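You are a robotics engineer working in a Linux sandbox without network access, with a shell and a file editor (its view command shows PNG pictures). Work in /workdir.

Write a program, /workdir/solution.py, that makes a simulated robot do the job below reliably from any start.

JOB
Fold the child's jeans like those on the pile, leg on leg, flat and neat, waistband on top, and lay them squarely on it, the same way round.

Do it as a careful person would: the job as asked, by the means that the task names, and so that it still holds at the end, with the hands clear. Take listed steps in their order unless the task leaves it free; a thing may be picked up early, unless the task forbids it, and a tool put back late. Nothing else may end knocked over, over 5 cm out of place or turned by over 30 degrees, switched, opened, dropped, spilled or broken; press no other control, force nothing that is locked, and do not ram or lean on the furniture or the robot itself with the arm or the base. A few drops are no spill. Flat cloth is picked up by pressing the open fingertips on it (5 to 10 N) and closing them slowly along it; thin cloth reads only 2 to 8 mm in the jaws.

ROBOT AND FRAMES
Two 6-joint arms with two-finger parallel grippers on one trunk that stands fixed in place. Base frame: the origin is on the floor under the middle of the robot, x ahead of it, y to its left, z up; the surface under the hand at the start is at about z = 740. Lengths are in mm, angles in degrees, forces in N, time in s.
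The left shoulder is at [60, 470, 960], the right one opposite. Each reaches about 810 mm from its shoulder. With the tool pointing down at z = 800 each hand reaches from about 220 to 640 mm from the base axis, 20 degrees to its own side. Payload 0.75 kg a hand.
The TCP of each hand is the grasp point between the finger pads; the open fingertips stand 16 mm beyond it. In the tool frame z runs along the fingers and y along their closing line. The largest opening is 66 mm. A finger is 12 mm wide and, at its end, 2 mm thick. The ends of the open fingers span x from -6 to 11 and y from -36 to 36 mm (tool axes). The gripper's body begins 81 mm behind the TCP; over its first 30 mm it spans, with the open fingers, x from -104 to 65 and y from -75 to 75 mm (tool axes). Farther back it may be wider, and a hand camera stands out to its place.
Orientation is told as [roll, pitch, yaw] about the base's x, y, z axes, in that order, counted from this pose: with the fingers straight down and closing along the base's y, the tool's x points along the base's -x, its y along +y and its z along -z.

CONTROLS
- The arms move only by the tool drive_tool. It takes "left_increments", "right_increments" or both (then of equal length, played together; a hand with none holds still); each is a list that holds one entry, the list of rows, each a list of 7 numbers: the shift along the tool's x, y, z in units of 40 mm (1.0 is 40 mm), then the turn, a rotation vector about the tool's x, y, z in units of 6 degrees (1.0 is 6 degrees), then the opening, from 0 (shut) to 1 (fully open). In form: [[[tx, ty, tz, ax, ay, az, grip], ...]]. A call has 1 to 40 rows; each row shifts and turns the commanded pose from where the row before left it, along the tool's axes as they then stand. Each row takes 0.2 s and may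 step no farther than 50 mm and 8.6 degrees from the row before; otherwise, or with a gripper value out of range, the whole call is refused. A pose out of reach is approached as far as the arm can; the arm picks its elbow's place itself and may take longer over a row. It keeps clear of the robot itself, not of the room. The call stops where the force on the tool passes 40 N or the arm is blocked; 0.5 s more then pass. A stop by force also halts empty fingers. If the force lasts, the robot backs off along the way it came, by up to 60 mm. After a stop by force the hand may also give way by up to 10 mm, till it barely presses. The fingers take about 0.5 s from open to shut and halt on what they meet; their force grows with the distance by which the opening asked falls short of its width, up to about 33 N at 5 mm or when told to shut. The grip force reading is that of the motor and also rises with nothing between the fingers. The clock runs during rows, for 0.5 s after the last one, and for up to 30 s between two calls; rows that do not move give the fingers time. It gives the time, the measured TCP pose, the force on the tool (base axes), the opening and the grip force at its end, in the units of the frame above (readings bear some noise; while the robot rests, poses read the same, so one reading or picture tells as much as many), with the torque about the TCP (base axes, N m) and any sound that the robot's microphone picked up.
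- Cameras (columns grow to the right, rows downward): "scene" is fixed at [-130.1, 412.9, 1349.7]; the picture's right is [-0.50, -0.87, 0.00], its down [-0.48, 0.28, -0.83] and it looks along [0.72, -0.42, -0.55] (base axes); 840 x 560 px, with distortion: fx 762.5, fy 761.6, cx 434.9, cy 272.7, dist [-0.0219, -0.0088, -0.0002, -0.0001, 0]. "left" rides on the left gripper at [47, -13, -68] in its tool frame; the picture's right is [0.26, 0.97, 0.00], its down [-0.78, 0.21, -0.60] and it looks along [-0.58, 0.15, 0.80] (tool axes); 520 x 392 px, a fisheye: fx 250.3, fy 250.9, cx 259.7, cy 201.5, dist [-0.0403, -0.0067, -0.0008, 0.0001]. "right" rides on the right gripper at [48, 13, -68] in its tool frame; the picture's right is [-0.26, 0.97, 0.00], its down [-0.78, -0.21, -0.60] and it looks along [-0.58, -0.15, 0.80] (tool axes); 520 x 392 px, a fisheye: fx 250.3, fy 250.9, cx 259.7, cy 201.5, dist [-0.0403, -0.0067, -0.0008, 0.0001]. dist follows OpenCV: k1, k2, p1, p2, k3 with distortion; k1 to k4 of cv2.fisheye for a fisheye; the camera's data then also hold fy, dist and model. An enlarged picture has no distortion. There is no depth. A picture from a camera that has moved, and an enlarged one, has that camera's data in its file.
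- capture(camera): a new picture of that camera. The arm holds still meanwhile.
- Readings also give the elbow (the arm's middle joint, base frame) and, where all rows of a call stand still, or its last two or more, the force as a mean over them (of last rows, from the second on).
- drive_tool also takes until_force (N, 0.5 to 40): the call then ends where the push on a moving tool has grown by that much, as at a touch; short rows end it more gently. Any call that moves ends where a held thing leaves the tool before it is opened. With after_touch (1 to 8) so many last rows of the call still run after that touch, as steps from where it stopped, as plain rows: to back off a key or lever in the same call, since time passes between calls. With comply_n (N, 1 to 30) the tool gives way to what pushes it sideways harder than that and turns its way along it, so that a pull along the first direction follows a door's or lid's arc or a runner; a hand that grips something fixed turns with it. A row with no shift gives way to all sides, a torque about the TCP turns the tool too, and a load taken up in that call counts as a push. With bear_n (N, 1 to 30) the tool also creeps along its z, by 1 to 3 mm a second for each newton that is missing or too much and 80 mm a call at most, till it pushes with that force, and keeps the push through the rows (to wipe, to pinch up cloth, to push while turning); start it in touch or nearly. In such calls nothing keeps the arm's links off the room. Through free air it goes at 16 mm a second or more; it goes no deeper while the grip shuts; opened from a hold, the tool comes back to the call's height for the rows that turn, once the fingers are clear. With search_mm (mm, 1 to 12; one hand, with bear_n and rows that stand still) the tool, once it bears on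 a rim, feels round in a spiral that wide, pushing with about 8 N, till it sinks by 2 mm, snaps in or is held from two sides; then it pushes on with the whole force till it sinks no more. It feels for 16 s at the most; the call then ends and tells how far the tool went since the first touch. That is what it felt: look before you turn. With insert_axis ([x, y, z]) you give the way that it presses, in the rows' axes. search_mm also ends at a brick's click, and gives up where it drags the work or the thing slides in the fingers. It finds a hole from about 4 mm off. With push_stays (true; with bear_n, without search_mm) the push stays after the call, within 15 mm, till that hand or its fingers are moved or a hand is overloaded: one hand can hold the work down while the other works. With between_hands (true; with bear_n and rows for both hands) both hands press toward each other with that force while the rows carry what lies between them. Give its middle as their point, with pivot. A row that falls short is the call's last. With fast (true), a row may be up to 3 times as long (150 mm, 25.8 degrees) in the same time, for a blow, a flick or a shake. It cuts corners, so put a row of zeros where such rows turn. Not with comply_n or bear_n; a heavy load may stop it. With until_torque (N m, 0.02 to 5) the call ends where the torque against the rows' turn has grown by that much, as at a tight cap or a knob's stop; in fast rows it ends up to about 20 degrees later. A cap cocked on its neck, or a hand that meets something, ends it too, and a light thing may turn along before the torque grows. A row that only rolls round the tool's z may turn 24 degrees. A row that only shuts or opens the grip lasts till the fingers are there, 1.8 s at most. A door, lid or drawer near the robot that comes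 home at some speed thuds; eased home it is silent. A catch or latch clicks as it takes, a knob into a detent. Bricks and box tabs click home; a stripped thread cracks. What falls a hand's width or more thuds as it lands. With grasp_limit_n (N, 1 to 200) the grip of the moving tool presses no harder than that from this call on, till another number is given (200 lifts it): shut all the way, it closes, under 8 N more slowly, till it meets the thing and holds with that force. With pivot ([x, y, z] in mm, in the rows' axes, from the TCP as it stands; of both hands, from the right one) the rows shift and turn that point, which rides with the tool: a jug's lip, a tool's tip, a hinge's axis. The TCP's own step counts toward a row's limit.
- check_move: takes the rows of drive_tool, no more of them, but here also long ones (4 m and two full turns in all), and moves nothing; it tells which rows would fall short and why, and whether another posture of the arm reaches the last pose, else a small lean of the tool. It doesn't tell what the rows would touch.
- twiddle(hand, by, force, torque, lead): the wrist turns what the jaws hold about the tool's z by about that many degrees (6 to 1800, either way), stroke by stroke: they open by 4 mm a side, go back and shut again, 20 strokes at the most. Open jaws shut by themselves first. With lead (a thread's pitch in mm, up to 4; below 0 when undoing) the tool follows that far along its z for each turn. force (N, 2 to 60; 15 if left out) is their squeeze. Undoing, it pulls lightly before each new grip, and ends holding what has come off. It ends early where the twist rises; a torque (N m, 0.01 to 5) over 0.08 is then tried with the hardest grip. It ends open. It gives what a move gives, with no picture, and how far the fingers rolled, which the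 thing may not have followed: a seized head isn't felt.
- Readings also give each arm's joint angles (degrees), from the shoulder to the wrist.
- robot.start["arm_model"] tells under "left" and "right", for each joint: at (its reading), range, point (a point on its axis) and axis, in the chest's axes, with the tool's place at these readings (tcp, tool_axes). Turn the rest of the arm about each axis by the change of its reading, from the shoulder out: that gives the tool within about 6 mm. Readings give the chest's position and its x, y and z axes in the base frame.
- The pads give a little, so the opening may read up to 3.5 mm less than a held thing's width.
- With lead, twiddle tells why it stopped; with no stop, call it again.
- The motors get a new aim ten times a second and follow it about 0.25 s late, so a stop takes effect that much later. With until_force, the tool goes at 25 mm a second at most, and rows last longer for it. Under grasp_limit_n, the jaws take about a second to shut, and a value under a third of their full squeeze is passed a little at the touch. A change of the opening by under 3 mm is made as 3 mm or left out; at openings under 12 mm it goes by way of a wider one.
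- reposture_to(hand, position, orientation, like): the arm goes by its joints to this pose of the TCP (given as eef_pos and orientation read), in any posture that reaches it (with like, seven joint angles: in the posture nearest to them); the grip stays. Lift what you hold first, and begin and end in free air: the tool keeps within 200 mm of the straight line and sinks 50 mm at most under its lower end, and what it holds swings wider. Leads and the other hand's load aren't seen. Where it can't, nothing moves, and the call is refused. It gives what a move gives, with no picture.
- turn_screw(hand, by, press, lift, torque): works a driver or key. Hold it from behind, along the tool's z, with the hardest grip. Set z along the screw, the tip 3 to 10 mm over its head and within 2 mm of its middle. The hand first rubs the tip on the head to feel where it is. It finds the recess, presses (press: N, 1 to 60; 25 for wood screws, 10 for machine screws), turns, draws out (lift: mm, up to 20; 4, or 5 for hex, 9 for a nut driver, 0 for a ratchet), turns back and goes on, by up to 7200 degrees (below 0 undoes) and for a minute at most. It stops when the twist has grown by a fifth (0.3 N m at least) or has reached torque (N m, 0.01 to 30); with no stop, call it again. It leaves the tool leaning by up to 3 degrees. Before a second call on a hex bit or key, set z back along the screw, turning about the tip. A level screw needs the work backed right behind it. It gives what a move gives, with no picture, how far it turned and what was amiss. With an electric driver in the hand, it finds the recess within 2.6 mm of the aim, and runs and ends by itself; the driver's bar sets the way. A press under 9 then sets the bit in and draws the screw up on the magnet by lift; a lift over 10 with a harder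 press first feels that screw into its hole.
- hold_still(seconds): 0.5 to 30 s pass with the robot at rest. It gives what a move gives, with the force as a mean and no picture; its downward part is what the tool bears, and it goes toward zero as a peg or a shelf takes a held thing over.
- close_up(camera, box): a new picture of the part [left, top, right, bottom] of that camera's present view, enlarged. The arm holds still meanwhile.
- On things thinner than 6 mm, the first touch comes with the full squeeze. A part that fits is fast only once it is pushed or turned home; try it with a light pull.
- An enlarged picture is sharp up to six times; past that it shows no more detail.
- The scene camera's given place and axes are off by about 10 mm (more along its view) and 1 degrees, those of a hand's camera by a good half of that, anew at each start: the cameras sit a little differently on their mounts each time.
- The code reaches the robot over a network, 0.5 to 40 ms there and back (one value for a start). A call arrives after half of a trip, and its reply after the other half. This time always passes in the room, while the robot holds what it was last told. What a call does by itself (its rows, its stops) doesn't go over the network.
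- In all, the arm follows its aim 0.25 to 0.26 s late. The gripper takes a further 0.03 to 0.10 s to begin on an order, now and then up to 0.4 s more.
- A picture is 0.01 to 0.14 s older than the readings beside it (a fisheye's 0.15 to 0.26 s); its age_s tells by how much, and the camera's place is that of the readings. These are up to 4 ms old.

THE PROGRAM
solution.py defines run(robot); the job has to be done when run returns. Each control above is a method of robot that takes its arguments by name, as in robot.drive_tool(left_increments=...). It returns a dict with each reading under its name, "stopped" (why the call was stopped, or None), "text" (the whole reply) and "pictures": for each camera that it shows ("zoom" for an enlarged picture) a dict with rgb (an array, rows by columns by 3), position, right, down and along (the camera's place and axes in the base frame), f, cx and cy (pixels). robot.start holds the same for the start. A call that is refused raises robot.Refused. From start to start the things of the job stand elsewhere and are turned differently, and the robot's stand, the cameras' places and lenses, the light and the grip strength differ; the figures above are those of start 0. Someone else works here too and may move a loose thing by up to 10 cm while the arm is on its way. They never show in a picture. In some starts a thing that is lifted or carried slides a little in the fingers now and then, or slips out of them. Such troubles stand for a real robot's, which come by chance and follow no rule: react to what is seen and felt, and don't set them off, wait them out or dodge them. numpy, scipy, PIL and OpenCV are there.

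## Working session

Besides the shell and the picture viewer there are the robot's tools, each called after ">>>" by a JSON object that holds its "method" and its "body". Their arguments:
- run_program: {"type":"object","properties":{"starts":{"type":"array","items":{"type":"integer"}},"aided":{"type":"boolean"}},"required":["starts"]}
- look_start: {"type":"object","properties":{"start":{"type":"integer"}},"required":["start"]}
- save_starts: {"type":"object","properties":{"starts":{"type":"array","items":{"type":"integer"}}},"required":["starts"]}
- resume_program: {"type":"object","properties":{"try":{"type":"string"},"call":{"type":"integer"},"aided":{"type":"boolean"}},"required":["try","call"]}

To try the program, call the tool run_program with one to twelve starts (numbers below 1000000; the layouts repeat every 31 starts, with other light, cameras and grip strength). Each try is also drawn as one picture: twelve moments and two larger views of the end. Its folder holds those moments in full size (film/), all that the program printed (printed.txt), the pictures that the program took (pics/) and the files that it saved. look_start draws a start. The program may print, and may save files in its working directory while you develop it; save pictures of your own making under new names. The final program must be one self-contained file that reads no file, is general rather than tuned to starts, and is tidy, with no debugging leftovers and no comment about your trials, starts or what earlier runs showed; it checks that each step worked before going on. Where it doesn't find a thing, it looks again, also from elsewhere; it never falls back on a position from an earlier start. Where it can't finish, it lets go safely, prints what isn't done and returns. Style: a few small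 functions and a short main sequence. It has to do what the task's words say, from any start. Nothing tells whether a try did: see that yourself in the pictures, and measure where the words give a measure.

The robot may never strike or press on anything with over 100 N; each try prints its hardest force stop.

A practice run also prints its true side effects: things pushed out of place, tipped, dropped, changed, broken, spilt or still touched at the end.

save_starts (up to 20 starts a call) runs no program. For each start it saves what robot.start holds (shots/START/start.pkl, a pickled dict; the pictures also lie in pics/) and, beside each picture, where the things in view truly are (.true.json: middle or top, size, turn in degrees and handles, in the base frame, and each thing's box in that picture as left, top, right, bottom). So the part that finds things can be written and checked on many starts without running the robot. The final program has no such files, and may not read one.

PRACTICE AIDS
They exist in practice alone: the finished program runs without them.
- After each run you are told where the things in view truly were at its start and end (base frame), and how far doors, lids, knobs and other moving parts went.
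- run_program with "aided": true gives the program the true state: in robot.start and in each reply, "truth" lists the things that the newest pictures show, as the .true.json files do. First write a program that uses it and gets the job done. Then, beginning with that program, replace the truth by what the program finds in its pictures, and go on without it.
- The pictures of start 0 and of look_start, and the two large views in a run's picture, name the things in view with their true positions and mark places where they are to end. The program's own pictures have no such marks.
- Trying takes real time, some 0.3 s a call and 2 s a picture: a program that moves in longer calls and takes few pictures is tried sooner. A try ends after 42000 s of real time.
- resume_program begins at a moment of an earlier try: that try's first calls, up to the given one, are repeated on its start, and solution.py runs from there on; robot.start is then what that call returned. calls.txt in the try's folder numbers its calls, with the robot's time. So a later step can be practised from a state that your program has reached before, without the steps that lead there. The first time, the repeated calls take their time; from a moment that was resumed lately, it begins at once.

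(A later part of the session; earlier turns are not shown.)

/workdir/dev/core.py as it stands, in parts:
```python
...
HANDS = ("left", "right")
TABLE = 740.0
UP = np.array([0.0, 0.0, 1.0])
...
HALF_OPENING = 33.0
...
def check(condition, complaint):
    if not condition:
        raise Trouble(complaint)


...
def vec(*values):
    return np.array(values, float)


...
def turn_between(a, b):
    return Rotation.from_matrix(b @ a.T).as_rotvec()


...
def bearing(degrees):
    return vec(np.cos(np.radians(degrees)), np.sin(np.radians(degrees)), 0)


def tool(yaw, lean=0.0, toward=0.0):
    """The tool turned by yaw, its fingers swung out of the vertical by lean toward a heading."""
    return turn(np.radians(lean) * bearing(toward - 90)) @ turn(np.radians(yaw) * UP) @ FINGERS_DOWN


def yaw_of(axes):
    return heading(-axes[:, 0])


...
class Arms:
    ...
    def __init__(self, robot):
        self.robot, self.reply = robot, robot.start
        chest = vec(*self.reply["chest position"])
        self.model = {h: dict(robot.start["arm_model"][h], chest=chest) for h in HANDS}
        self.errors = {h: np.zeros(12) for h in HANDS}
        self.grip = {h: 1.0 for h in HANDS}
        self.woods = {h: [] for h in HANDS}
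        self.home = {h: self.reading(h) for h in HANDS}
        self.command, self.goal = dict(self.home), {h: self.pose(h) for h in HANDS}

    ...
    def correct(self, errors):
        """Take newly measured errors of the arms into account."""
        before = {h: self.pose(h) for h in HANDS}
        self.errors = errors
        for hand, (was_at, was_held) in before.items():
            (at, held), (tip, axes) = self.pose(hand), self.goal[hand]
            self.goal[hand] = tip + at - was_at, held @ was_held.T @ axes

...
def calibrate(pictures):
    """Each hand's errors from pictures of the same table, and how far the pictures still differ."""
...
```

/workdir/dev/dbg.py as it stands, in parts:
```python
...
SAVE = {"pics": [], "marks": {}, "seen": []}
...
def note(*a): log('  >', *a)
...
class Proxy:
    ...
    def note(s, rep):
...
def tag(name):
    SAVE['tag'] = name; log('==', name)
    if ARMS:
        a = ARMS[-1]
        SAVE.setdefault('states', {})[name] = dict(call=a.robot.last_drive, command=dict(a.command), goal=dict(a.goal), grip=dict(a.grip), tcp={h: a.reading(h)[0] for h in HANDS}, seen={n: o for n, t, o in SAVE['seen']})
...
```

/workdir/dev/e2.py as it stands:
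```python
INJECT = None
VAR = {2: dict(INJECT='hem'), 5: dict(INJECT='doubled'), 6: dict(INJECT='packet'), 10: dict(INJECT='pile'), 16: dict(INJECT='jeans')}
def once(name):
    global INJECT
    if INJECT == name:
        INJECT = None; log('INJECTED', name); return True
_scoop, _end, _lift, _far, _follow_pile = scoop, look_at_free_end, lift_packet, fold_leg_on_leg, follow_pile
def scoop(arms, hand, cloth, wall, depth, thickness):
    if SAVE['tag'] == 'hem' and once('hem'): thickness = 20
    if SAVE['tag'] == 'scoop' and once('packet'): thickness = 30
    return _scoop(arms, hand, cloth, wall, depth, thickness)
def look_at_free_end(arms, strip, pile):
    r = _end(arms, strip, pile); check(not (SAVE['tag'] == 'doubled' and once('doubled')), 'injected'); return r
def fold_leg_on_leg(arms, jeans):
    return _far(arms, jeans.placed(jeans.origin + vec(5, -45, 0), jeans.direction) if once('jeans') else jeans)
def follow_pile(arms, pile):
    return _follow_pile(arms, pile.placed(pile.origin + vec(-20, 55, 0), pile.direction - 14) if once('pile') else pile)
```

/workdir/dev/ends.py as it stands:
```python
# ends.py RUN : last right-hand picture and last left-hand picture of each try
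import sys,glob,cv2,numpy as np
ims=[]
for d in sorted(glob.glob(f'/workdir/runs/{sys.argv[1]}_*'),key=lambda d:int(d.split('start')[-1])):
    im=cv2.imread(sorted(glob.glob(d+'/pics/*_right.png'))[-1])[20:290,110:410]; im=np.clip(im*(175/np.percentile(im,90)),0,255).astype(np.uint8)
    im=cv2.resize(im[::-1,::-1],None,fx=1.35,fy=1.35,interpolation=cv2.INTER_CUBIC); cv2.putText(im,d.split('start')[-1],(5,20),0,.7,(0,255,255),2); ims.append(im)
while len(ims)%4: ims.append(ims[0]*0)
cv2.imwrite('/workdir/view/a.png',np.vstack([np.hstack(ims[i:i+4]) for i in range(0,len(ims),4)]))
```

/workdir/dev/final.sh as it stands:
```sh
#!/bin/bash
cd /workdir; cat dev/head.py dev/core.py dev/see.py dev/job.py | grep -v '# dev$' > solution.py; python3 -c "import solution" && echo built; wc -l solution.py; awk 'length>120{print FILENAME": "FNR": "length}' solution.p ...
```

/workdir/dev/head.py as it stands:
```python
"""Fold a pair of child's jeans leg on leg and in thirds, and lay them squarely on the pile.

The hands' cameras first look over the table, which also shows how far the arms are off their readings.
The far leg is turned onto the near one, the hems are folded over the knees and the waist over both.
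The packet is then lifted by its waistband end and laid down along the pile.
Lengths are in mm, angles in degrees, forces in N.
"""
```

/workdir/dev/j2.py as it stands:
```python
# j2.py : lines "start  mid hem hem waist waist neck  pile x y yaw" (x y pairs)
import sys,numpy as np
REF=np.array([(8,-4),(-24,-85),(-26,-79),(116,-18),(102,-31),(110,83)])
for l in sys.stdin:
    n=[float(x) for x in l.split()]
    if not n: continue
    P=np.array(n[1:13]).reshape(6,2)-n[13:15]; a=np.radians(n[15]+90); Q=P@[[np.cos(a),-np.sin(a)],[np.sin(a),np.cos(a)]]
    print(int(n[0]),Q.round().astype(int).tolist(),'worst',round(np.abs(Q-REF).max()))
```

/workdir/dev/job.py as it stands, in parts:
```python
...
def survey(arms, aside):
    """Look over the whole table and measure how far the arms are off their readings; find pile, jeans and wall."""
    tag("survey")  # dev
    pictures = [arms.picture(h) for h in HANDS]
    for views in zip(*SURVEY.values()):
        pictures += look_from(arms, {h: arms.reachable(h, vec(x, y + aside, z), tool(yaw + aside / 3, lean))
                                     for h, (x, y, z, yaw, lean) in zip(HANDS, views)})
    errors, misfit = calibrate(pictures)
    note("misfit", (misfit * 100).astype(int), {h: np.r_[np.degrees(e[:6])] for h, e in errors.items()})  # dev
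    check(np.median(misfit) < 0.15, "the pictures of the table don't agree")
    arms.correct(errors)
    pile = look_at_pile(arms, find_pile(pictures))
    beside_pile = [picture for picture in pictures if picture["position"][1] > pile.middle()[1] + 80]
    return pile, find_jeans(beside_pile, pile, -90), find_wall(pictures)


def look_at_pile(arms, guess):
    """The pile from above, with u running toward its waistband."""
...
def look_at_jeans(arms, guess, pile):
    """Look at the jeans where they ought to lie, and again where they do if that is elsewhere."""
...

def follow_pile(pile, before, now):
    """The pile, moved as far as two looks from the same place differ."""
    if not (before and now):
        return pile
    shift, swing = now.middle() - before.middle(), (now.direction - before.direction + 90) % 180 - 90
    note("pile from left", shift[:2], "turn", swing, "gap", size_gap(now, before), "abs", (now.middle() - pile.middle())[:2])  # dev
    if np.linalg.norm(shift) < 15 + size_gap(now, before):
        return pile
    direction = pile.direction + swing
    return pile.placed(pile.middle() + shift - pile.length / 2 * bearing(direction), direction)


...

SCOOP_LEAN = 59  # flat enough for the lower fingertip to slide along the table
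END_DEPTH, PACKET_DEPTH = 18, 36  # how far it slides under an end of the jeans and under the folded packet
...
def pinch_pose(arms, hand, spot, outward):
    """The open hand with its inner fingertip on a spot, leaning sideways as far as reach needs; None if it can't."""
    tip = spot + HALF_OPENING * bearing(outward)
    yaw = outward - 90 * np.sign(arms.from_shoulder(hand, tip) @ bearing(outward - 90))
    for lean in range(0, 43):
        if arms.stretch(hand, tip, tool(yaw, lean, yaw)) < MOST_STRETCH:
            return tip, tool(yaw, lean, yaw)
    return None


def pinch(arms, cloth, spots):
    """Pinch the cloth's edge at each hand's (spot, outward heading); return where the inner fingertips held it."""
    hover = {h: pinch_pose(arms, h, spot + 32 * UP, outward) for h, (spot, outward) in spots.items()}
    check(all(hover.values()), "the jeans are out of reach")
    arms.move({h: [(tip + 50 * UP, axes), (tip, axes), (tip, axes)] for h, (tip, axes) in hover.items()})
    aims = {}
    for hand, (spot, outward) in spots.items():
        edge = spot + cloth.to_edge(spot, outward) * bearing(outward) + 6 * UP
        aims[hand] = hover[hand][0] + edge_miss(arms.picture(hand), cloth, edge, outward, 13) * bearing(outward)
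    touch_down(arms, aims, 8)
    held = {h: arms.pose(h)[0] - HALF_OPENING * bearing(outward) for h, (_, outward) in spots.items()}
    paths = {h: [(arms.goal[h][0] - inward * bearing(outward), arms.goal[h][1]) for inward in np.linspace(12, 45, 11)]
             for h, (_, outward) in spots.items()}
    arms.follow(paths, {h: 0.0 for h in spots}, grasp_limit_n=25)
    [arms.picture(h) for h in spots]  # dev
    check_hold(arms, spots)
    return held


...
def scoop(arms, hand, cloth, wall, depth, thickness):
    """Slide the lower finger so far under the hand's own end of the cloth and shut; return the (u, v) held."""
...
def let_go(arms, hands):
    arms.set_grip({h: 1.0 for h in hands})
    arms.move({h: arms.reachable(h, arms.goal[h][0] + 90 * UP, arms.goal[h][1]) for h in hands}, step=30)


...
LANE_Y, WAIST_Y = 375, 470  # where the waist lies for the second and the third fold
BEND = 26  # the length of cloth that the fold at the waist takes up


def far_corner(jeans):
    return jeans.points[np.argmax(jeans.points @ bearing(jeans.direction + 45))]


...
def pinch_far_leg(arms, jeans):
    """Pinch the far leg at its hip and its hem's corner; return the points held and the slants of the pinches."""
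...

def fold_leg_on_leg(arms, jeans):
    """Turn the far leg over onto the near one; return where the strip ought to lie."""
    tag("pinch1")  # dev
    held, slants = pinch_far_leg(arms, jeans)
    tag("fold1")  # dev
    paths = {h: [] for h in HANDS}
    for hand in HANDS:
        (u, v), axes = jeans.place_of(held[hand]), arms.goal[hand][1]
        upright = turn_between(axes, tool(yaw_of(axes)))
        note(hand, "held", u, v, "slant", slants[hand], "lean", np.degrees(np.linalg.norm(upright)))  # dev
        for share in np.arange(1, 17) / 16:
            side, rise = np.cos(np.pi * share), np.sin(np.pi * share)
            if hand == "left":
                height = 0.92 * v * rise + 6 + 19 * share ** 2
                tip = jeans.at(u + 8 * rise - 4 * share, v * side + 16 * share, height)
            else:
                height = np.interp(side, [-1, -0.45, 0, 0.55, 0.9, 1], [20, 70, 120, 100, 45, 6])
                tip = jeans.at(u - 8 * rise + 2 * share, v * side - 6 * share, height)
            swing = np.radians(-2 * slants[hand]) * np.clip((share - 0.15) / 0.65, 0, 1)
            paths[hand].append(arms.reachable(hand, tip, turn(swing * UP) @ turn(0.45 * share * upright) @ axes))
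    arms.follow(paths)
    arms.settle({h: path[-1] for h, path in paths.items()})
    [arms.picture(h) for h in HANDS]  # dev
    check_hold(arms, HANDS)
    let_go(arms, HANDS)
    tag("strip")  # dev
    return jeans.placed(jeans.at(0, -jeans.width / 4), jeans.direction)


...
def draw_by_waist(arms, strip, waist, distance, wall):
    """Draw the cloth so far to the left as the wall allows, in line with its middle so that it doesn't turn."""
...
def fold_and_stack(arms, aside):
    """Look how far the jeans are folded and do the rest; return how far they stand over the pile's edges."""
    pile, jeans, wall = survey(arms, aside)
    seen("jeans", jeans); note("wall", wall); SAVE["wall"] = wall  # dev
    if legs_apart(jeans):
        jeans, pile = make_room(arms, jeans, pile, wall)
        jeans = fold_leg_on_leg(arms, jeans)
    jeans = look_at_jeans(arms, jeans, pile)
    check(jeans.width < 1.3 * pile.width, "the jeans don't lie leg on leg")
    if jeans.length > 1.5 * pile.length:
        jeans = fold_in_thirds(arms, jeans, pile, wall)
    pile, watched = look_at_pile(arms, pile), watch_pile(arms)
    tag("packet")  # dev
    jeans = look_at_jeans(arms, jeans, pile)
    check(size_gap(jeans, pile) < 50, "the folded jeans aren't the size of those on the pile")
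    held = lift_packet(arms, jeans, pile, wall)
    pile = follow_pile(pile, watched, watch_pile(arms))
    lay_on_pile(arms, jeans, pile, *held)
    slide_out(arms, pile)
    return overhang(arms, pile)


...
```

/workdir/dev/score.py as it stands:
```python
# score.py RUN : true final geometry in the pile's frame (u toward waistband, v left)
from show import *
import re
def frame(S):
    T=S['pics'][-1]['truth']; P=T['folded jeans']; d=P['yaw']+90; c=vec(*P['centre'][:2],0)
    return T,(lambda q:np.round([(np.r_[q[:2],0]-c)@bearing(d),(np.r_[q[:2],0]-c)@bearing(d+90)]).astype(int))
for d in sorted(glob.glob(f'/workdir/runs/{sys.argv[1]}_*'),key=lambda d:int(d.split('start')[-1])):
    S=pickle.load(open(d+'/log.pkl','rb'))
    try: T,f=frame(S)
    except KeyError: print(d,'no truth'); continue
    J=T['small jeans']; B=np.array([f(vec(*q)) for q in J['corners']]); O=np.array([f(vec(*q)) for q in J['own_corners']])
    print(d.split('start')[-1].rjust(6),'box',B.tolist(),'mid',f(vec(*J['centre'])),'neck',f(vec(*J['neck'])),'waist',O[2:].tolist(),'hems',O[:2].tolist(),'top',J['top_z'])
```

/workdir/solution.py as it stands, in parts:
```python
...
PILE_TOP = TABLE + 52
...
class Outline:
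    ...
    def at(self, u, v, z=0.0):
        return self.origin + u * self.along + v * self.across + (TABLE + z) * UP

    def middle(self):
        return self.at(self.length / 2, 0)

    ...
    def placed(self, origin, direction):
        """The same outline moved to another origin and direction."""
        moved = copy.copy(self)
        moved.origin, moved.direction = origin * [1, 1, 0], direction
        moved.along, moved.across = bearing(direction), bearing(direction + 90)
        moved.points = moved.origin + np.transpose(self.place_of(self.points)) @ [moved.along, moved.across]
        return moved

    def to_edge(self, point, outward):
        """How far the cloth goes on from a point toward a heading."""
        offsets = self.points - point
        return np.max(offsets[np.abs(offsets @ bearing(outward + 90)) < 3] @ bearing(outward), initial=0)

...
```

```bash
cd /workdir/dev; cp job.py job_024.py; cp ../solution.py solution_024.py; python3 - <<'P'
def edit(f,pairs):
    s=open(f).read()
    for a,b in pairs:
        assert a in s,a
        s=s.replace(a,b)
    open(f,'w').write(s)
s=open('job.py').read()
a=s.index('def far_corner(jeans):'); b=s.index('def fold_leg_on_leg(arms, jeans):')
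s=s[:a]+'''def far_leg_spots(arms, jeans):
    """Where to pinch the far leg, at its hip and at its hem's corner: each hand's (spot, outward heading)."""
    across, spots = jeans.direction + 90, {}
    hip = jeans.at(85, jeans.to_edge(jeans.at(85, 0), across) - 25)
    corner = jeans.points[np.argmax(jeans.points @ bearing(across - 45))] - 29 * bearing(across - 45) + TABLE * UP
    for hand, spot, slants in (("left", hip, range(18, 70, 5)), ("right", corner, range(-45, -75, -5))):
        headings = [across + slant for slant in slants if pinch_pose(arms, hand, spot, across + slant)]
        check(headings, "the jeans are out of reach")
        spots[hand] = spot, headings[0]
    return spots


def pile_in_the_way(arms, jeans, pile):
    """Whether the right hand would touch the pile as it pinches the far hem."""
    tip, axes = pinch_pose(arms, "right", *far_leg_spots(arms, jeans)["right"])
    for part, margin in HAND_BULK:
        point = tip - HOVER * UP + axes @ part
        beside = np.linalg.norm(pile.points[:, :2] - point[:2], axis=1).min()
        note("bulk gap", np.hypot(beside, max(point[2] - PILE_TOP, 0)))  # dev
        if np.hypot(beside, max(point[2] - PILE_TOP, 0)) < margin:
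            return True
    return False


def make_room(arms, jeans, pile, wall):
    """Draw the open jeans a little away from the pile; return both as they lie then."""
    tag("room")  # dev
    waist = scoop(arms, "left", jeans, wall, END_DEPTH, 0.5)
    jeans = draw_by_waist(arms, jeans, waist, 40, wall - 115)  # the hand has to fit behind the waist again
    let_go(arms, ["left"])
    pile = look_at_pile(arms, pile)
    return look_at_jeans(arms, jeans, pile), pile


'''+s[b:]
open('job.py','w').write(s)
edit('job.py',[('''    held, slants = pinch_far_leg(arms, jeans)
''','''    spots = far_leg_spots(arms, jeans)
    held = pinch(arms, jeans, spots)
    arms.proven = True
'''),
('''        upright = turn_between(axes, tool(yaw_of(axes)))
        note(hand, "held", u, v, "slant", slants[hand],''','''        upright, slant = turn_between(axes, tool(yaw_of(axes))), spots[hand][1] - jeans.direction - 90
        note(hand, "held", u, v, "slant", slant,'''),
('np.radians(-2 * slants[hand])','np.radians(-2 * slant)'),
('''BEND = 26  # the length of cloth that the fold at the waist takes up
''','''BEND = 26  # the length of cloth that the fold at the waist takes up
# The flanks of the open fingers and the camera's housing, from the fingertips, and the room that each needs.
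HAND_BULK = [(vec(0, -57, -52), 30), (vec(0, 57, -52), 30), (vec(60, 13, -90), 8)]
'''),
('''        jeans, pile = make_room(arms, jeans, pile, wall)
''','''        if pile_in_the_way(arms, jeans, pile):
            jeans, pile = make_room(arms, jeans, pile, wall)
'''),
('''    """The open hand with its inner fingertip on a spot, leaning sideways as far as reach needs; None if it can't."""
    tip = spot + HALF_OPENING * bearing(outward)
''','''    """The open hand with its inner fingertip over a spot, leaning sideways as far as reach needs; None if it can't."""
    tip = spot + HALF_OPENING * bearing(outward) + HOVER * UP
'''),
('''    hover = {h: pinch_pose(arms, h, spot + 32 * UP, outward) for h, (spot, outward) in spots.items()}
    check(all(hover.values()), "the jeans are out of reach")
''','''    hover = {h: pinch_pose(arms, h, *spots[h]) for h in spots}
'''),
('''SCOOP_LEAN = 59 ''','''HOVER = 32  # the height from which a pinch takes its last look
SCOOP_LEAN = 59 '''),
('''    errors, misfit = calibrate(pictures)
''','''    if not arms.proven:
        errors, misfit = calibrate(pictures)
'''),
('''    note("misfit", (misfit''','''        note("misfit", (misfit'''),
('''    check(np.median(misfit) < 0.15, "the pictures of the table don't agree")
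    arms.correct(errors)
''','''        check(np.median(misfit) < 0.15, "the pictures of the table don't agree")
        arms.correct(errors)
'''),
('''    """Look over the whole table and measure how far the arms are off their readings; find pile, jeans and wall."""''',
'''    """Look over the whole table, measure the arms' errors if that is still needed, and find pile, jeans and wall."""'''),
])
edit('core.py',[('''        self.errors = {h: np.zeros(12) for h in HANDS}
''','''        self.errors = {h: np.zeros(12) for h in HANDS}
        self.proven = False  # whether a pinch has borne out these errors
''')])
edit('e2.py',[("VAR = {2: dict(INJECT='hem'), 5: dict(INJECT='doubled'), 6: dict(INJECT='packet'), 10: dict(INJECT='pile'), 16: dict(INJECT='jeans')}","VAR = {5: dict(INJECT='doubled'), 6: dict(INJECT='packet'), 10: dict(INJECT='pile'), 16: dict(INJECT='jeans'), 20: dict(INJECT='strip')}"),
('''def follow_pile(arms, pile):
    return _follow_pile(arms, pile.placed(pile.origin + vec(-20, 55, 0), pile.direction - 14) if once('pile') else pile)
''','''def follow_pile(pile, before, now):
    if once('pile'):
        def moved(o):
            m = o.middle() + vec(-20, 55, 0); return o.placed(m - o.length / 2 * bearing(o.direction - 14), o.direction - 14)
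        pile, before = moved(pile), moved(before)
    return _follow_pile(pile, before, now)
'''),("    if SAVE['tag'] == 'scoop' and","    if SAVE['tag'] == 'waist' and once('strip'): thickness = 30\n    if SAVE['tag'] == 'scoop' and")])
P
./build.sh e0; python3 mock.py 2>&1 | grep -v scooped | cut -c1-150; ./build.sh e2
```

```text
built
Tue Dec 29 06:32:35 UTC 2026
20 (458, -351, 12) t t=130.0 [('pinch1', 'r', ['J2=68'], [696, -164, 759])]
27 (440, -350, 7) t t=130.2 []
11 (557, -367, -10) t t=148.4 []
0 (424, -385, 0) t t=128.0 []
1 (611, -384, -25) t t=127.6 []
4 (432, -312, 27) t t=130.4 []
8 (351, -308, 12) t t=129.0 []
9 (400, -358, -20) t t=128.4 []
12 (478, -403, 22) t t=130.6 []
14 (496, -405, -28) t t=129.0 [('pinch1', 'r', ['J2=68'], [705, -187, 759])]
15 (557, -367, -10) t t=148.0 [('room', 'l', ['J2=68'], [596, 420, 782]), ('pinch1', 'l', ['J2=68'], [727, 345, 759])]
26 (378, -348, 16) t t=129.8 []
29 (377, -412, -1) t t=128.2 []
30 (455, -378, 28) t t=129.4 []
21 (365, -355, 7) t t=129.0 []
built
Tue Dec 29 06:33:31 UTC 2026
```

>>> {"method": "run_program", "body": {"starts": [1002,1007,2,24,5,6,10,16,20,15], "aided": true}}

```text
start 1002: the program ran to its end; ended at 149 s after 119 calls; force stops 0; side effects: none; picture: runs/025_start1002/film.png
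truly, at the start (base frame, mm): small jeans middle [461.0, 131.0, 744.0], its own corners (two of the hem, then the upper outer ends) [[303.0, -204.0, 749.0], [677.0, -171.0, 749.0], [559.0, 466.0, 748.0], [309.0, 443.0, 751.0]], the middle of its top edge [432.0, 455.0, 742.0], 100% lying open
truly, at the end (base frame, mm): small jeans middle [501.0, -333.0, 806.0], its own corners (two of the hem, then the upper outer ends) [[464.0, -414.0, 824.0], [461.0, -408.0, 803.0], [614.0, -355.0, 827.0], [599.0, -366.0, 840.0]], the middle of its top edge [618.0, -252.0, 816.0], 24% lying open; folded jeans middle [502.0, -327.0, 779.0], turned -96.0 degrees; folded jeans middle [498.0, -333.0, 753.0], turned -99.0 degrees; soap bar middle [812.0, -460.0, 754.0], turned -88.0 degrees
Done

start 1007: the program ran to its end; ended at 175 s after 148 calls; force stops 0; side effects: none; picture: runs/025_start1007/film.png
truly, at the start (base frame, mm): small jeans middle [555.0, 94.0, 744.0], its own corners (two of the hem, then the upper outer ends) [[332.0, -202.0, 749.0], [705.0, -245.0, 749.0], [718.0, 402.0, 748.0], [468.0, 430.0, 751.0]], the middle of its top edge [591.0, 417.0, 742.0], 100% lying open
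truly, at the end (base frame, mm): small jeans middle [559.0, -367.0, 806.0], its own corners (two of the hem, then the upper outer ends) [[522.0, -451.0, 822.0], [523.0, -437.0, 796.0], [666.0, -392.0, 826.0], [653.0, -410.0, 838.0]], the middle of its top edge [674.0, -298.0, 819.0], 25% lying open; folded jeans middle [557.0, -367.0, 779.0], turned -100.0 degrees; folded jeans middle [552.0, -376.0, 753.0], turned -102.0 degrees
Done

start 2: the program ran to its end; ended at 174 s after 147 calls; force stops 0; side effects: none; picture: runs/025_start2/film.png
truly, at the start (base frame, mm): small jeans middle [417.0, 137.0, 744.0], its own corners (two of the hem, then the upper outer ends) [[223.0, -179.0, 749.0], [598.0, -186.0, 749.0], [551.0, 459.0, 748.0], [299.0, 463.0, 751.0]], the middle of its top edge [423.0, 462.0, 742.0], 100% lying open
truly, at the end (base frame, mm): small jeans middle [514.0, -298.0, 806.0], its own corners (two of the hem, then the upper outer ends) [[496.0, -382.0, 822.0], [486.0, -379.0, 801.0], [623.0, -307.0, 825.0], [610.0, -320.0, 839.0]], the middle of its top edge [612.0, -206.0, 818.0], 24% lying open; folded jeans middle [504.0, -296.0, 779.0], turned -87.0 degrees; folded jeans middle [501.0, -296.0, 753.0], turned -91.0 degrees; soap bar middle [762.0, -460.0, 754.0], turned -88.0 degrees
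Done

start 24: the program ran to its end; ended at 221 s after 187 calls; force stops 0; side effects: none; picture: runs/025_start24/film.png
truly, at the start (base frame, mm): small jeans middle [449.0, 132.0, 744.0], its own corners (two of the hem, then the upper outer ends) [[218.0, -158.0, 749.0], [590.0, -210.0, 749.0], [620.0, 436.0, 748.0], [371.0, 470.0, 751.0]], the middle of its top edge [494.0, 454.0, 742.0], 100% lying open
truly, at the end (base frame, mm): small jeans middle [506.0, -357.0, 805.0], its own corners (two of the hem, then the upper outer ends) [[484.0, -454.0, 816.0], [475.0, -431.0, 801.0], [623.0, -337.0, 821.0], [613.0, -374.0, 835.0]], the middle of its top edge [605.0, -273.0, 825.0], 27% lying open; folded jeans middle [513.0, -346.0, 779.0], turned -88.0 degrees; folded jeans middle [507.0, -348.0, 753.0], turned -91.0 degrees; soap bar middle [812.0, -510.0, 754.0], turned -88.0 degrees
Trouble: the cloth isn't in the fingers
Done

start 5: the program ran to its end; ended at 200 s after 173 calls; force stops 0; side effects: none; picture: runs/025_start5/film.png
truly, at the start (base frame, mm): small jeans middle [412.0, 120.0, 744.0], its own corners (two of the hem, then the upper outer ends) [[216.0, -194.0, 749.0], [591.0, -204.0, 749.0], [548.0, 441.0, 748.0], [297.0, 447.0, 751.0]], the middle of its top edge [420.0, 445.0, 742.0], 100% lying open; pitcher middle [753.0, 510.0, 825.0], turned -99.0 degrees; folded jeans middle [465.0, -382.0, 779.0], turned -114.0 degrees; folded jeans middle [458.0, -388.0, 753.0], turned -116.0 degrees
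truly, at the end (base frame, mm): small jeans middle [463.0, -390.0, 806.0], its own corners (two of the hem, then the upper outer ends) [[412.0, -463.0, 817.0], [411.0, -460.0, 798.0], [556.0, -439.0, 833.0], [539.0, -443.0, 845.0]], the middle of its top edge [587.0, -345.0, 815.0], 25% lying open; folded jeans middle [465.0, -382.0, 779.0], turned -114.0 degrees; folded jeans middle [458.0, -388.0, 753.0], turned -116.0 degrees; soap bar middle [762.0, -510.0, 754.0], turned -88.0 degrees
Trouble: injected
Done

start 6: the program ran to its end; ended at 223 s after 179 calls; force stops 0; side effects: none; picture: runs/025_start6/film.png
truly, at the start (base frame, mm): small jeans middle [382.0, 108.0, 744.0], its own corners (two of the hem, then the upper outer ends) [[207.0, -218.0, 749.0], [582.0, -204.0, 749.0], [497.0, 437.0, 748.0], [246.0, 427.0, 751.0]], the middle of its top edge [370.0, 433.0, 742.0], 100% lying open; pitcher middle [703.0, 510.0, 825.0], turned -99.0 degrees; folded jeans middle [412.0, -351.0, 779.0], turned -79.0 degrees
truly, at the end (base frame, mm): small jeans middle [418.0, -359.0, 806.0], its own corners (two of the hem, then the upper outer ends) [[404.0, -440.0, 822.0], [407.0, -442.0, 800.0], [518.0, -351.0, 824.0], [509.0, -376.0, 833.0]], the middle of its top edge [496.0, -260.0, 820.0], 25% lying open; folded jeans middle [412.0, -351.0, 779.0], turned -79.0 degrees; folded jeans middle [404.0, -358.0, 753.0], turned -82.0 degrees; soap bar middle [712.0, -510.0, 754.0], turned -88.0 degrees
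Trouble: the fingers didn't get round all the layers
Done

start 10: the program ran to its end; ended at 152 s after 123 calls; force stops 0; side effects: none; picture: runs/025_start10/film.png
truly, at the start (base frame, mm): small jeans middle [461.0, 131.0, 744.0], its own corners (two of the hem, then the upper outer ends) [[303.0, -204.0, 749.0], [677.0, -171.0, 749.0], [559.0, 466.0, 748.0], [309.0, 443.0, 751.0]], the middle of its top edge [432.0, 455.0, 742.0], 100% lying open
truly, at the end (base frame, mm): small jeans middle [511.0, -329.0, 806.0], its own corners (two of the hem, then the upper outer ends) [[467.0, -406.0, 823.0], [466.0, -398.0, 802.0], [618.0, -354.0, 829.0], [602.0, -368.0, 841.0]], the middle of its top edge [625.0, -254.0, 818.0], 24% lying open; folded jeans middle [502.0, -327.0, 779.0], turned -96.0 degrees; folded jeans middle [498.0, -333.0, 753.0], turned -99.0 degrees; soap bar middle [812.0, -460.0, 754.0], turned -88.0 degrees
Done

start 16: the program ran to its end; ended at 182 s after 153 calls; force stops 0; side effects: none; picture: runs/025_start16/film.png
truly, at the start (base frame, mm): small jeans middle [410.0, 99.0, 744.0], its own corners (two of the hem, then the upper outer ends) [[281.0, -248.0, 749.0], [651.0, -183.0, 749.0], [480.0, 441.0, 748.0], [232.0, 396.0, 751.0]], the middle of its top edge [354.0, 419.0, 742.0], 100% lying open; folded jeans middle [479.0, -337.0, 779.0], turned -91.0 degrees; pitcher middle [753.0, 510.0, 825.0], turned -99.0 degrees; folded jeans middle [476.0, -341.0, 753.0], turned -94.0 degrees
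truly, at the end (base frame, mm): small jeans middle [479.0, -347.0, 806.0], its own corners (two of the hem, then the upper outer ends) [[443.0, -424.0, 823.0], [430.0, -417.0, 807.0], [585.0, -370.0, 824.0], [572.0, -376.0, 839.0]], the middle of its top edge [584.0, -262.0, 815.0], 24% lying open; folded jeans middle [479.0, -337.0, 779.0], turned -91.0 degrees; folded jeans middle [476.0, -341.0, 753.0], turned -94.0 degrees; soap bar middle [762.0, -510.0, 754.0], turned -88.0 degrees
Trouble: the jeans aren't where I saw them
Done

start 20: the program ran to its end; ended at 203 s after 173 calls; force stops 0; side effects: none; picture: runs/025_start20/film.png
truly, at the start (base frame, mm): small jeans middle [489.0, 148.0, 744.0], its own corners (two of the hem, then the upper outer ends) [[332.0, -187.0, 749.0], [706.0, -153.0, 749.0], [586.0, 483.0, 748.0], [336.0, 459.0, 751.0]], the middle of its top edge [459.0, 472.0, 742.0], 100% lying open; folded jeans middle [458.0, -351.0, 779.0], turned -78.0 degrees
truly, at the end (base frame, mm): small jeans middle [433.0, -362.0, 805.0], its own corners (two of the hem, then the upper outer ends) [[429.0, -443.0, 822.0], [413.0, -439.0, 802.0], [553.0, -356.0, 829.0], [538.0, -366.0, 847.0]], the middle of its top edge [525.0, -254.0, 818.0], 24% lying open; folded jeans middle [458.0, -351.0, 779.0], turned -78.0 degrees; folded jeans middle [450.0, -360.0, 753.0], turned -80.0 degrees; soap bar middle [812.0, -460.0, 754.0], turned -88.0 degrees
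Trouble: the fingers didn't get round all the layers
Done

start 15: the program ran to its end; ended at 177 s after 149 calls; force stops 0; side effects: none; picture: runs/025_start15/film.png
truly, at the start (base frame, mm): small jeans middle [555.0, 94.0, 744.0], its own corners (two of the hem, then the upper outer ends) [[332.0, -202.0, 749.0], [705.0, -245.0, 749.0], [718.0, 402.0, 748.0], [468.0, 430.0, 751.0]], the middle of its top edge [591.0, 417.0, 742.0], 100% lying open
truly, at the end (base frame, mm): small jeans middle [562.0, -367.0, 806.0], its own corners (two of the hem, then the upper outer ends) [[525.0, -452.0, 821.0], [518.0, -434.0, 799.0], [669.0, -403.0, 824.0], [661.0, -406.0, 840.0]], the middle of its top edge [683.0, -296.0, 813.0], 24% lying open; folded jeans middle [557.0, -367.0, 779.0], turned -100.0 degrees; folded jeans middle [552.0, -376.0, 753.0], turned -102.0 degrees; soap bar middle [862.0, -510.0, 754.0], turned -88.0 degrees
Done
```

```bash
cd /workdir; cd dev; python3 score.py 025; for s in 2 24 20; do echo "== $s"; grep -E "^  >|!!|truth pile|^==|INJ" ../runs/025_start$s/log.txt | grep -v misfit | cut -c1-130; done
```

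```text
     2 box [[125, -72], [115, 87], [-118, 77], [-119, -81]] mid [10 -3] neck [113  84] waist [[118, -17], [105, -30]] hems [[-12, -85], [-22, -82]] top 846.0
     5 box [[99, 87], [-131, 72], [-125, -86], [119, -73]] mid [ 1 -8] neck [96 83] waist [[106, -15], [92, -26]] hems [[-15, -96], [-18, -93]] top 851.0
     6 box [[120, -76], [103, 80], [-121, 72], [-124, -90]] mid [ 4 -9] neck [100  73] waist [[104, -20], [90, -43]] hems [[-25, -86], [-22, -88]] top 842.0
    10 box [[116, 89], [-118, 77], [-118, -82], [119, -74]] mid [ 9 -1] neck [115  85] waist [[118, -15], [104, -30]] hems [[-27, -82], [-28, -74]] top 848.0
    15 box [[114, 92], [-125, 75], [-120, -81], [118, -70]] mid [5 1] neck [112  92] waist [[117, -16], [109, -20]] hems [[-17, -89], [-27, -73]] top 845.0
    16 box [[112, -81], [106, 79], [-126, 69], [-125, -89]] mid [  0 -10] neck [104  77] waist [[107, -31], [94, -37]] hems [[-34, -88], [-48, -81]] top 846.0
    20 box [[84, -72], [88, 82], [-155, 70], [-153, -86]] mid [-27  -6] neck [86 81] waist [[92, -25], [75, -31]] hems [[-47, -84], [-62, -77]] top 851.0
    24 box [[104, -91], [101, 89], [-132, 73], [-131, -100]] mid [ -7 -11] neck [94 70] waist [[110, 5], [99, -31]] hems [[-33, -107], [-41, -84]] top 844.0
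  1002 box [[109, 89], [-127, 71], [-126, -87], [111, -76]] mid [ 0 -6] neck [108  87] waist [[114, -16], [101, -29]] hems [[-29, -90], [-32, -85]] top 847.0
  1007 box [[107, 95], [-122, 80], [-124, -86], [115, -71]] mid [2 0] neck [103  88] waist [[112, -6], [102, -26]] hems [[-20, -89], [-21, -75]] top 845.0
== 2
== survey
      truth pile [510.0, -291.0, 779.0] -89.0
== pile
  > SEEN pile origin [ 394.7 -296.8] dir 9.6 L 231.2 W 203.0
  > SEEN jeans origin [422.7 463.1] dir -90.4 L 641.4 W 363.3
  > wall 702.0
  > bulk gap 19.6
== room
  > edge miss 0.5 bare% 0.6
  > left scooped 42.4 10.1 swerve 0.0 w 1.9
== pile
  > SEEN pile origin [ 395.8 -293. ] dir 6.5 L 230.2 W 193.1
  > SEEN jeans origin [414.7 488.2] dir -89.4 L 642.2 W 350.3
== pinch1
  > edge miss 2.5 bare% 0.8
  > edge miss 0.5 bare% 1.3
      truth pile [510.0, -291.0, 777.0] -89.0
      truth pile [510.0, -291.0, 774.0] -89.0
      truth pile [504.0, -296.0, 779.0] -87.0
== fold1
  > left held 84.1 127.2 slant 18.0 lean 0.0
  > right held 615.7 160.4 slant -45.0 lean 13.0
== strip
  > SEEN jeans origin [330.1 490. ] dir -90.0 L 645.1 W 169.8
== waist
  > edge miss -0.5 bare% 0.5
  > left scooped 42.4 29.7 swerve -0.0 w 4.4
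  > room 59.9
== hem
  > SEEN end of strip origin [347.9 597.5] dir -90.1 L 652.6 W 174.3
  > moved by 5.2 -1.4 turn -0.1
  > edge miss 2.5 bare% 0.7
  > right scooped 604.3 -29.0 swerve 0.0 w 3.3
== fold2
== doubled
  > SEEN end of strip origin [374.8 445. ] dir -89.9 L 471.0 W 180.3
  > moved by 9.5 -5.7 turn 0.1
== fold3
== pile
  > SEEN pile origin [ 395.1 -301.7] dir 4.0 L 226.5 W 170.4
== packet
  > SEEN jeans origin [362.9 216.1] dir -88.0 L 243.3 W 175.1
== scoop
  > edge miss -1.5 bare% 0.0
  > right scooped 184.8 5.3 swerve 0.0 w 12.6
== carry
  > pile from left [-1.1 10.1] turn 0.7 gap 11.2 abs [-4.1 14.7]
== lay
  > release lean 14.7
== release
== end
  > SEEN end origin [ 397.4 -302.1] dir 5.2 L 228.7 W 164.7
  > over -4.7 2.0 -5.0
== side
== 24
== survey
      truth pile [513.0, -346.0, 779.0] -88.0
== pile
  > SEEN pile origin [ 393.6 -349.4] dir 1.9 L 227.5 W 171.5
  > SEEN jeans origin [494.8 453.6] dir -98.1 L 644.8 W 367.3
  > wall 646.0
  > bulk gap 12.8
== room
  > edge miss -5.5 bare% 0.3
  > left scooped 42.7 -0.1 swerve -18.0 w 1.9
== pile
  > SEEN pile origin [ 396.1 -349.1] dir 2.0 L 225.7 W 171.2
  > SEEN jeans origin [486.  472.1] dir -97.1 L 642.6 W 355.3
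== pinch1
  > edge miss 5.5 bare% 0.1
  > edge miss -2.5 bare% 0.6
  > TROUBLE the cloth isn't in the fingers
== back off
== survey
== pile
  > SEEN pile origin [ 396.  -351.8] dir 2.2 L 225.8 W 171.1
  > SEEN jeans origin [487.2 474.9] dir -96.9 L 644.4 W 357.5
  > wall 648.0
  > bulk gap 34.8
  > bulk gap 127.0
  > bulk gap 63.4
== pinch1
  > edge miss 3.5 bare% 0.1
  > edge miss -6.5 bare% 3.8
== fold1
  > left held 83.4 125.5 slant 18.0 lean 0.0
  > right held 608.3 137.0 slant -45.0 lean 4.0
== strip
  > SEEN jeans origin [409.7 484.5] dir -98.9 L 646.5 W 176.6
== waist
  > edge miss -3.5 bare% 0.9
  > left scooped 37.5 25.4 swerve -32.0 w 5.7
  > room inf
== hem
  > SEEN end of strip origin [409.7 482.6] dir -98.9 L 644.6 W 177.0
  > moved by 5.2 -0.9 turn -0.0
  > edge miss 3.5 bare% 1.8
  > right scooped 602.1 -29.4 swerve 0.0 w 3.4
== fold2
== doubled
  > SEEN end of strip origin [386.8 464.9] dir -91.4 L 489.9 W 184.1
  > moved by 17.4 4.4 turn -1.4
== fold3
== pile
  > SEEN pile origin [ 396.2 -352. ] dir 2.3 L 227.1 W 170.8
== packet
  > SEEN jeans origin [378.3 213.6] dir -89.3 L 241.4 W 191.1
== scoop
  > edge miss -3.5 bare% 0.0
  > right scooped 180.6 1.2 swerve 0.0 w 11.8
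== carry
  > pile from left [0.8 0.8] turn -0.1 gap 0.2 abs [-7.3 16.8]
== lay
  > release lean 17.8
== release
== end
  > SEEN end origin [ 383.4 -360.8] dir 4.6 L 234.0 W 187.2
  > over 10.7 -11.0 5.2
== side
== 20
start 20 {'INJECT': 'strip'}
      truth pile [458.0, -351.0, 779.0] -78.0
== survey
== pile
  > SEEN pile origin [ 343.7 -373.1] dir 12.6 L 227.4 W 172.5
  > SEEN jeans origin [455.6 473.8] dir -84.4 L 643.8 W 366.8
  > wall 700.0
  > bulk gap 174.8
  > bulk gap 150.0
  > bulk gap 82.5
== pinch1
  > edge miss -0.5 bare% 0.9
  > edge miss 0.5 bare% 0.9
   !! right hand out of reach, approached as far as the arm can: row 1 (row 1: joint 2 at its end (1 is at the shoulder); short by
== fold1
  > left held 85.5 130.0 slant 18.0 lean 0.0
  > right held 622.4 173.5 slant -55.0 lean 43.4
== strip
  > SEEN jeans origin [375.2 470.6] dir -88.2 L 650.7 W 168.9
== waist
INJECTED strip
  > edge miss -3.5 bare% 1.6
  > left scooped 41.7 26.1 swerve 0.0 w 4.2
  > TROUBLE the fingers didn't get round all the layers
== back off
== survey
== pile
  > SEEN pile origin [ 344.1 -373.7] dir 12.8 L 227.1 W 172.1
  > SEEN jeans origin [373.5 470. ] dir -87.9 L 650.2 W 170.9
  > wall 702.0
  > SEEN jeans origin [373.5 469.9] dir -87.9 L 650.0 W 170.0
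== waist
  > edge miss -5.5 bare% 1.4
  > left scooped 42.7 28.7 swerve 0.0 w 5.3
  > room 78.7
== hem
  > SEEN end of strip origin [379.4 525.3] dir -87.5 L 623.7 W 174.8
  > moved by 4.5 -8.2 turn 0.5
  > edge miss -0.5 bare% 3.2
  > right scooped 607.2 -30.3 swerve 0.0 w 3.2
== fold2
== doubled
  > SEEN end of strip origin [397.2 445.2] dir -89.5 L 467.4 W 179.7
  > moved by 12.1 -12.8 turn 0.5
== fold3
== pile
  > SEEN pile origin [ 343.9 -373. ] dir 12.6 L 226.8 W 173.2
== packet
  > SEEN jeans origin [387.3 216.5] dir -87.8 L 242.6 W 162.0
== scoop
  > edge miss -11.5 bare% 0.8
  > right scooped 182.8 2.0 swerve 0.0 w 12.9
== carry
  > pile from left [0.2 1.9] turn 0.3 gap 3.0 abs [-2.6 18.1]
== lay
  > release lean 30.1
== release
== end
  > SEEN end origin [ 319.1 -382.4] dir 14.5 L 238.6 W 159.4
  > over 22.7 -17.2 -9.2
== side
```

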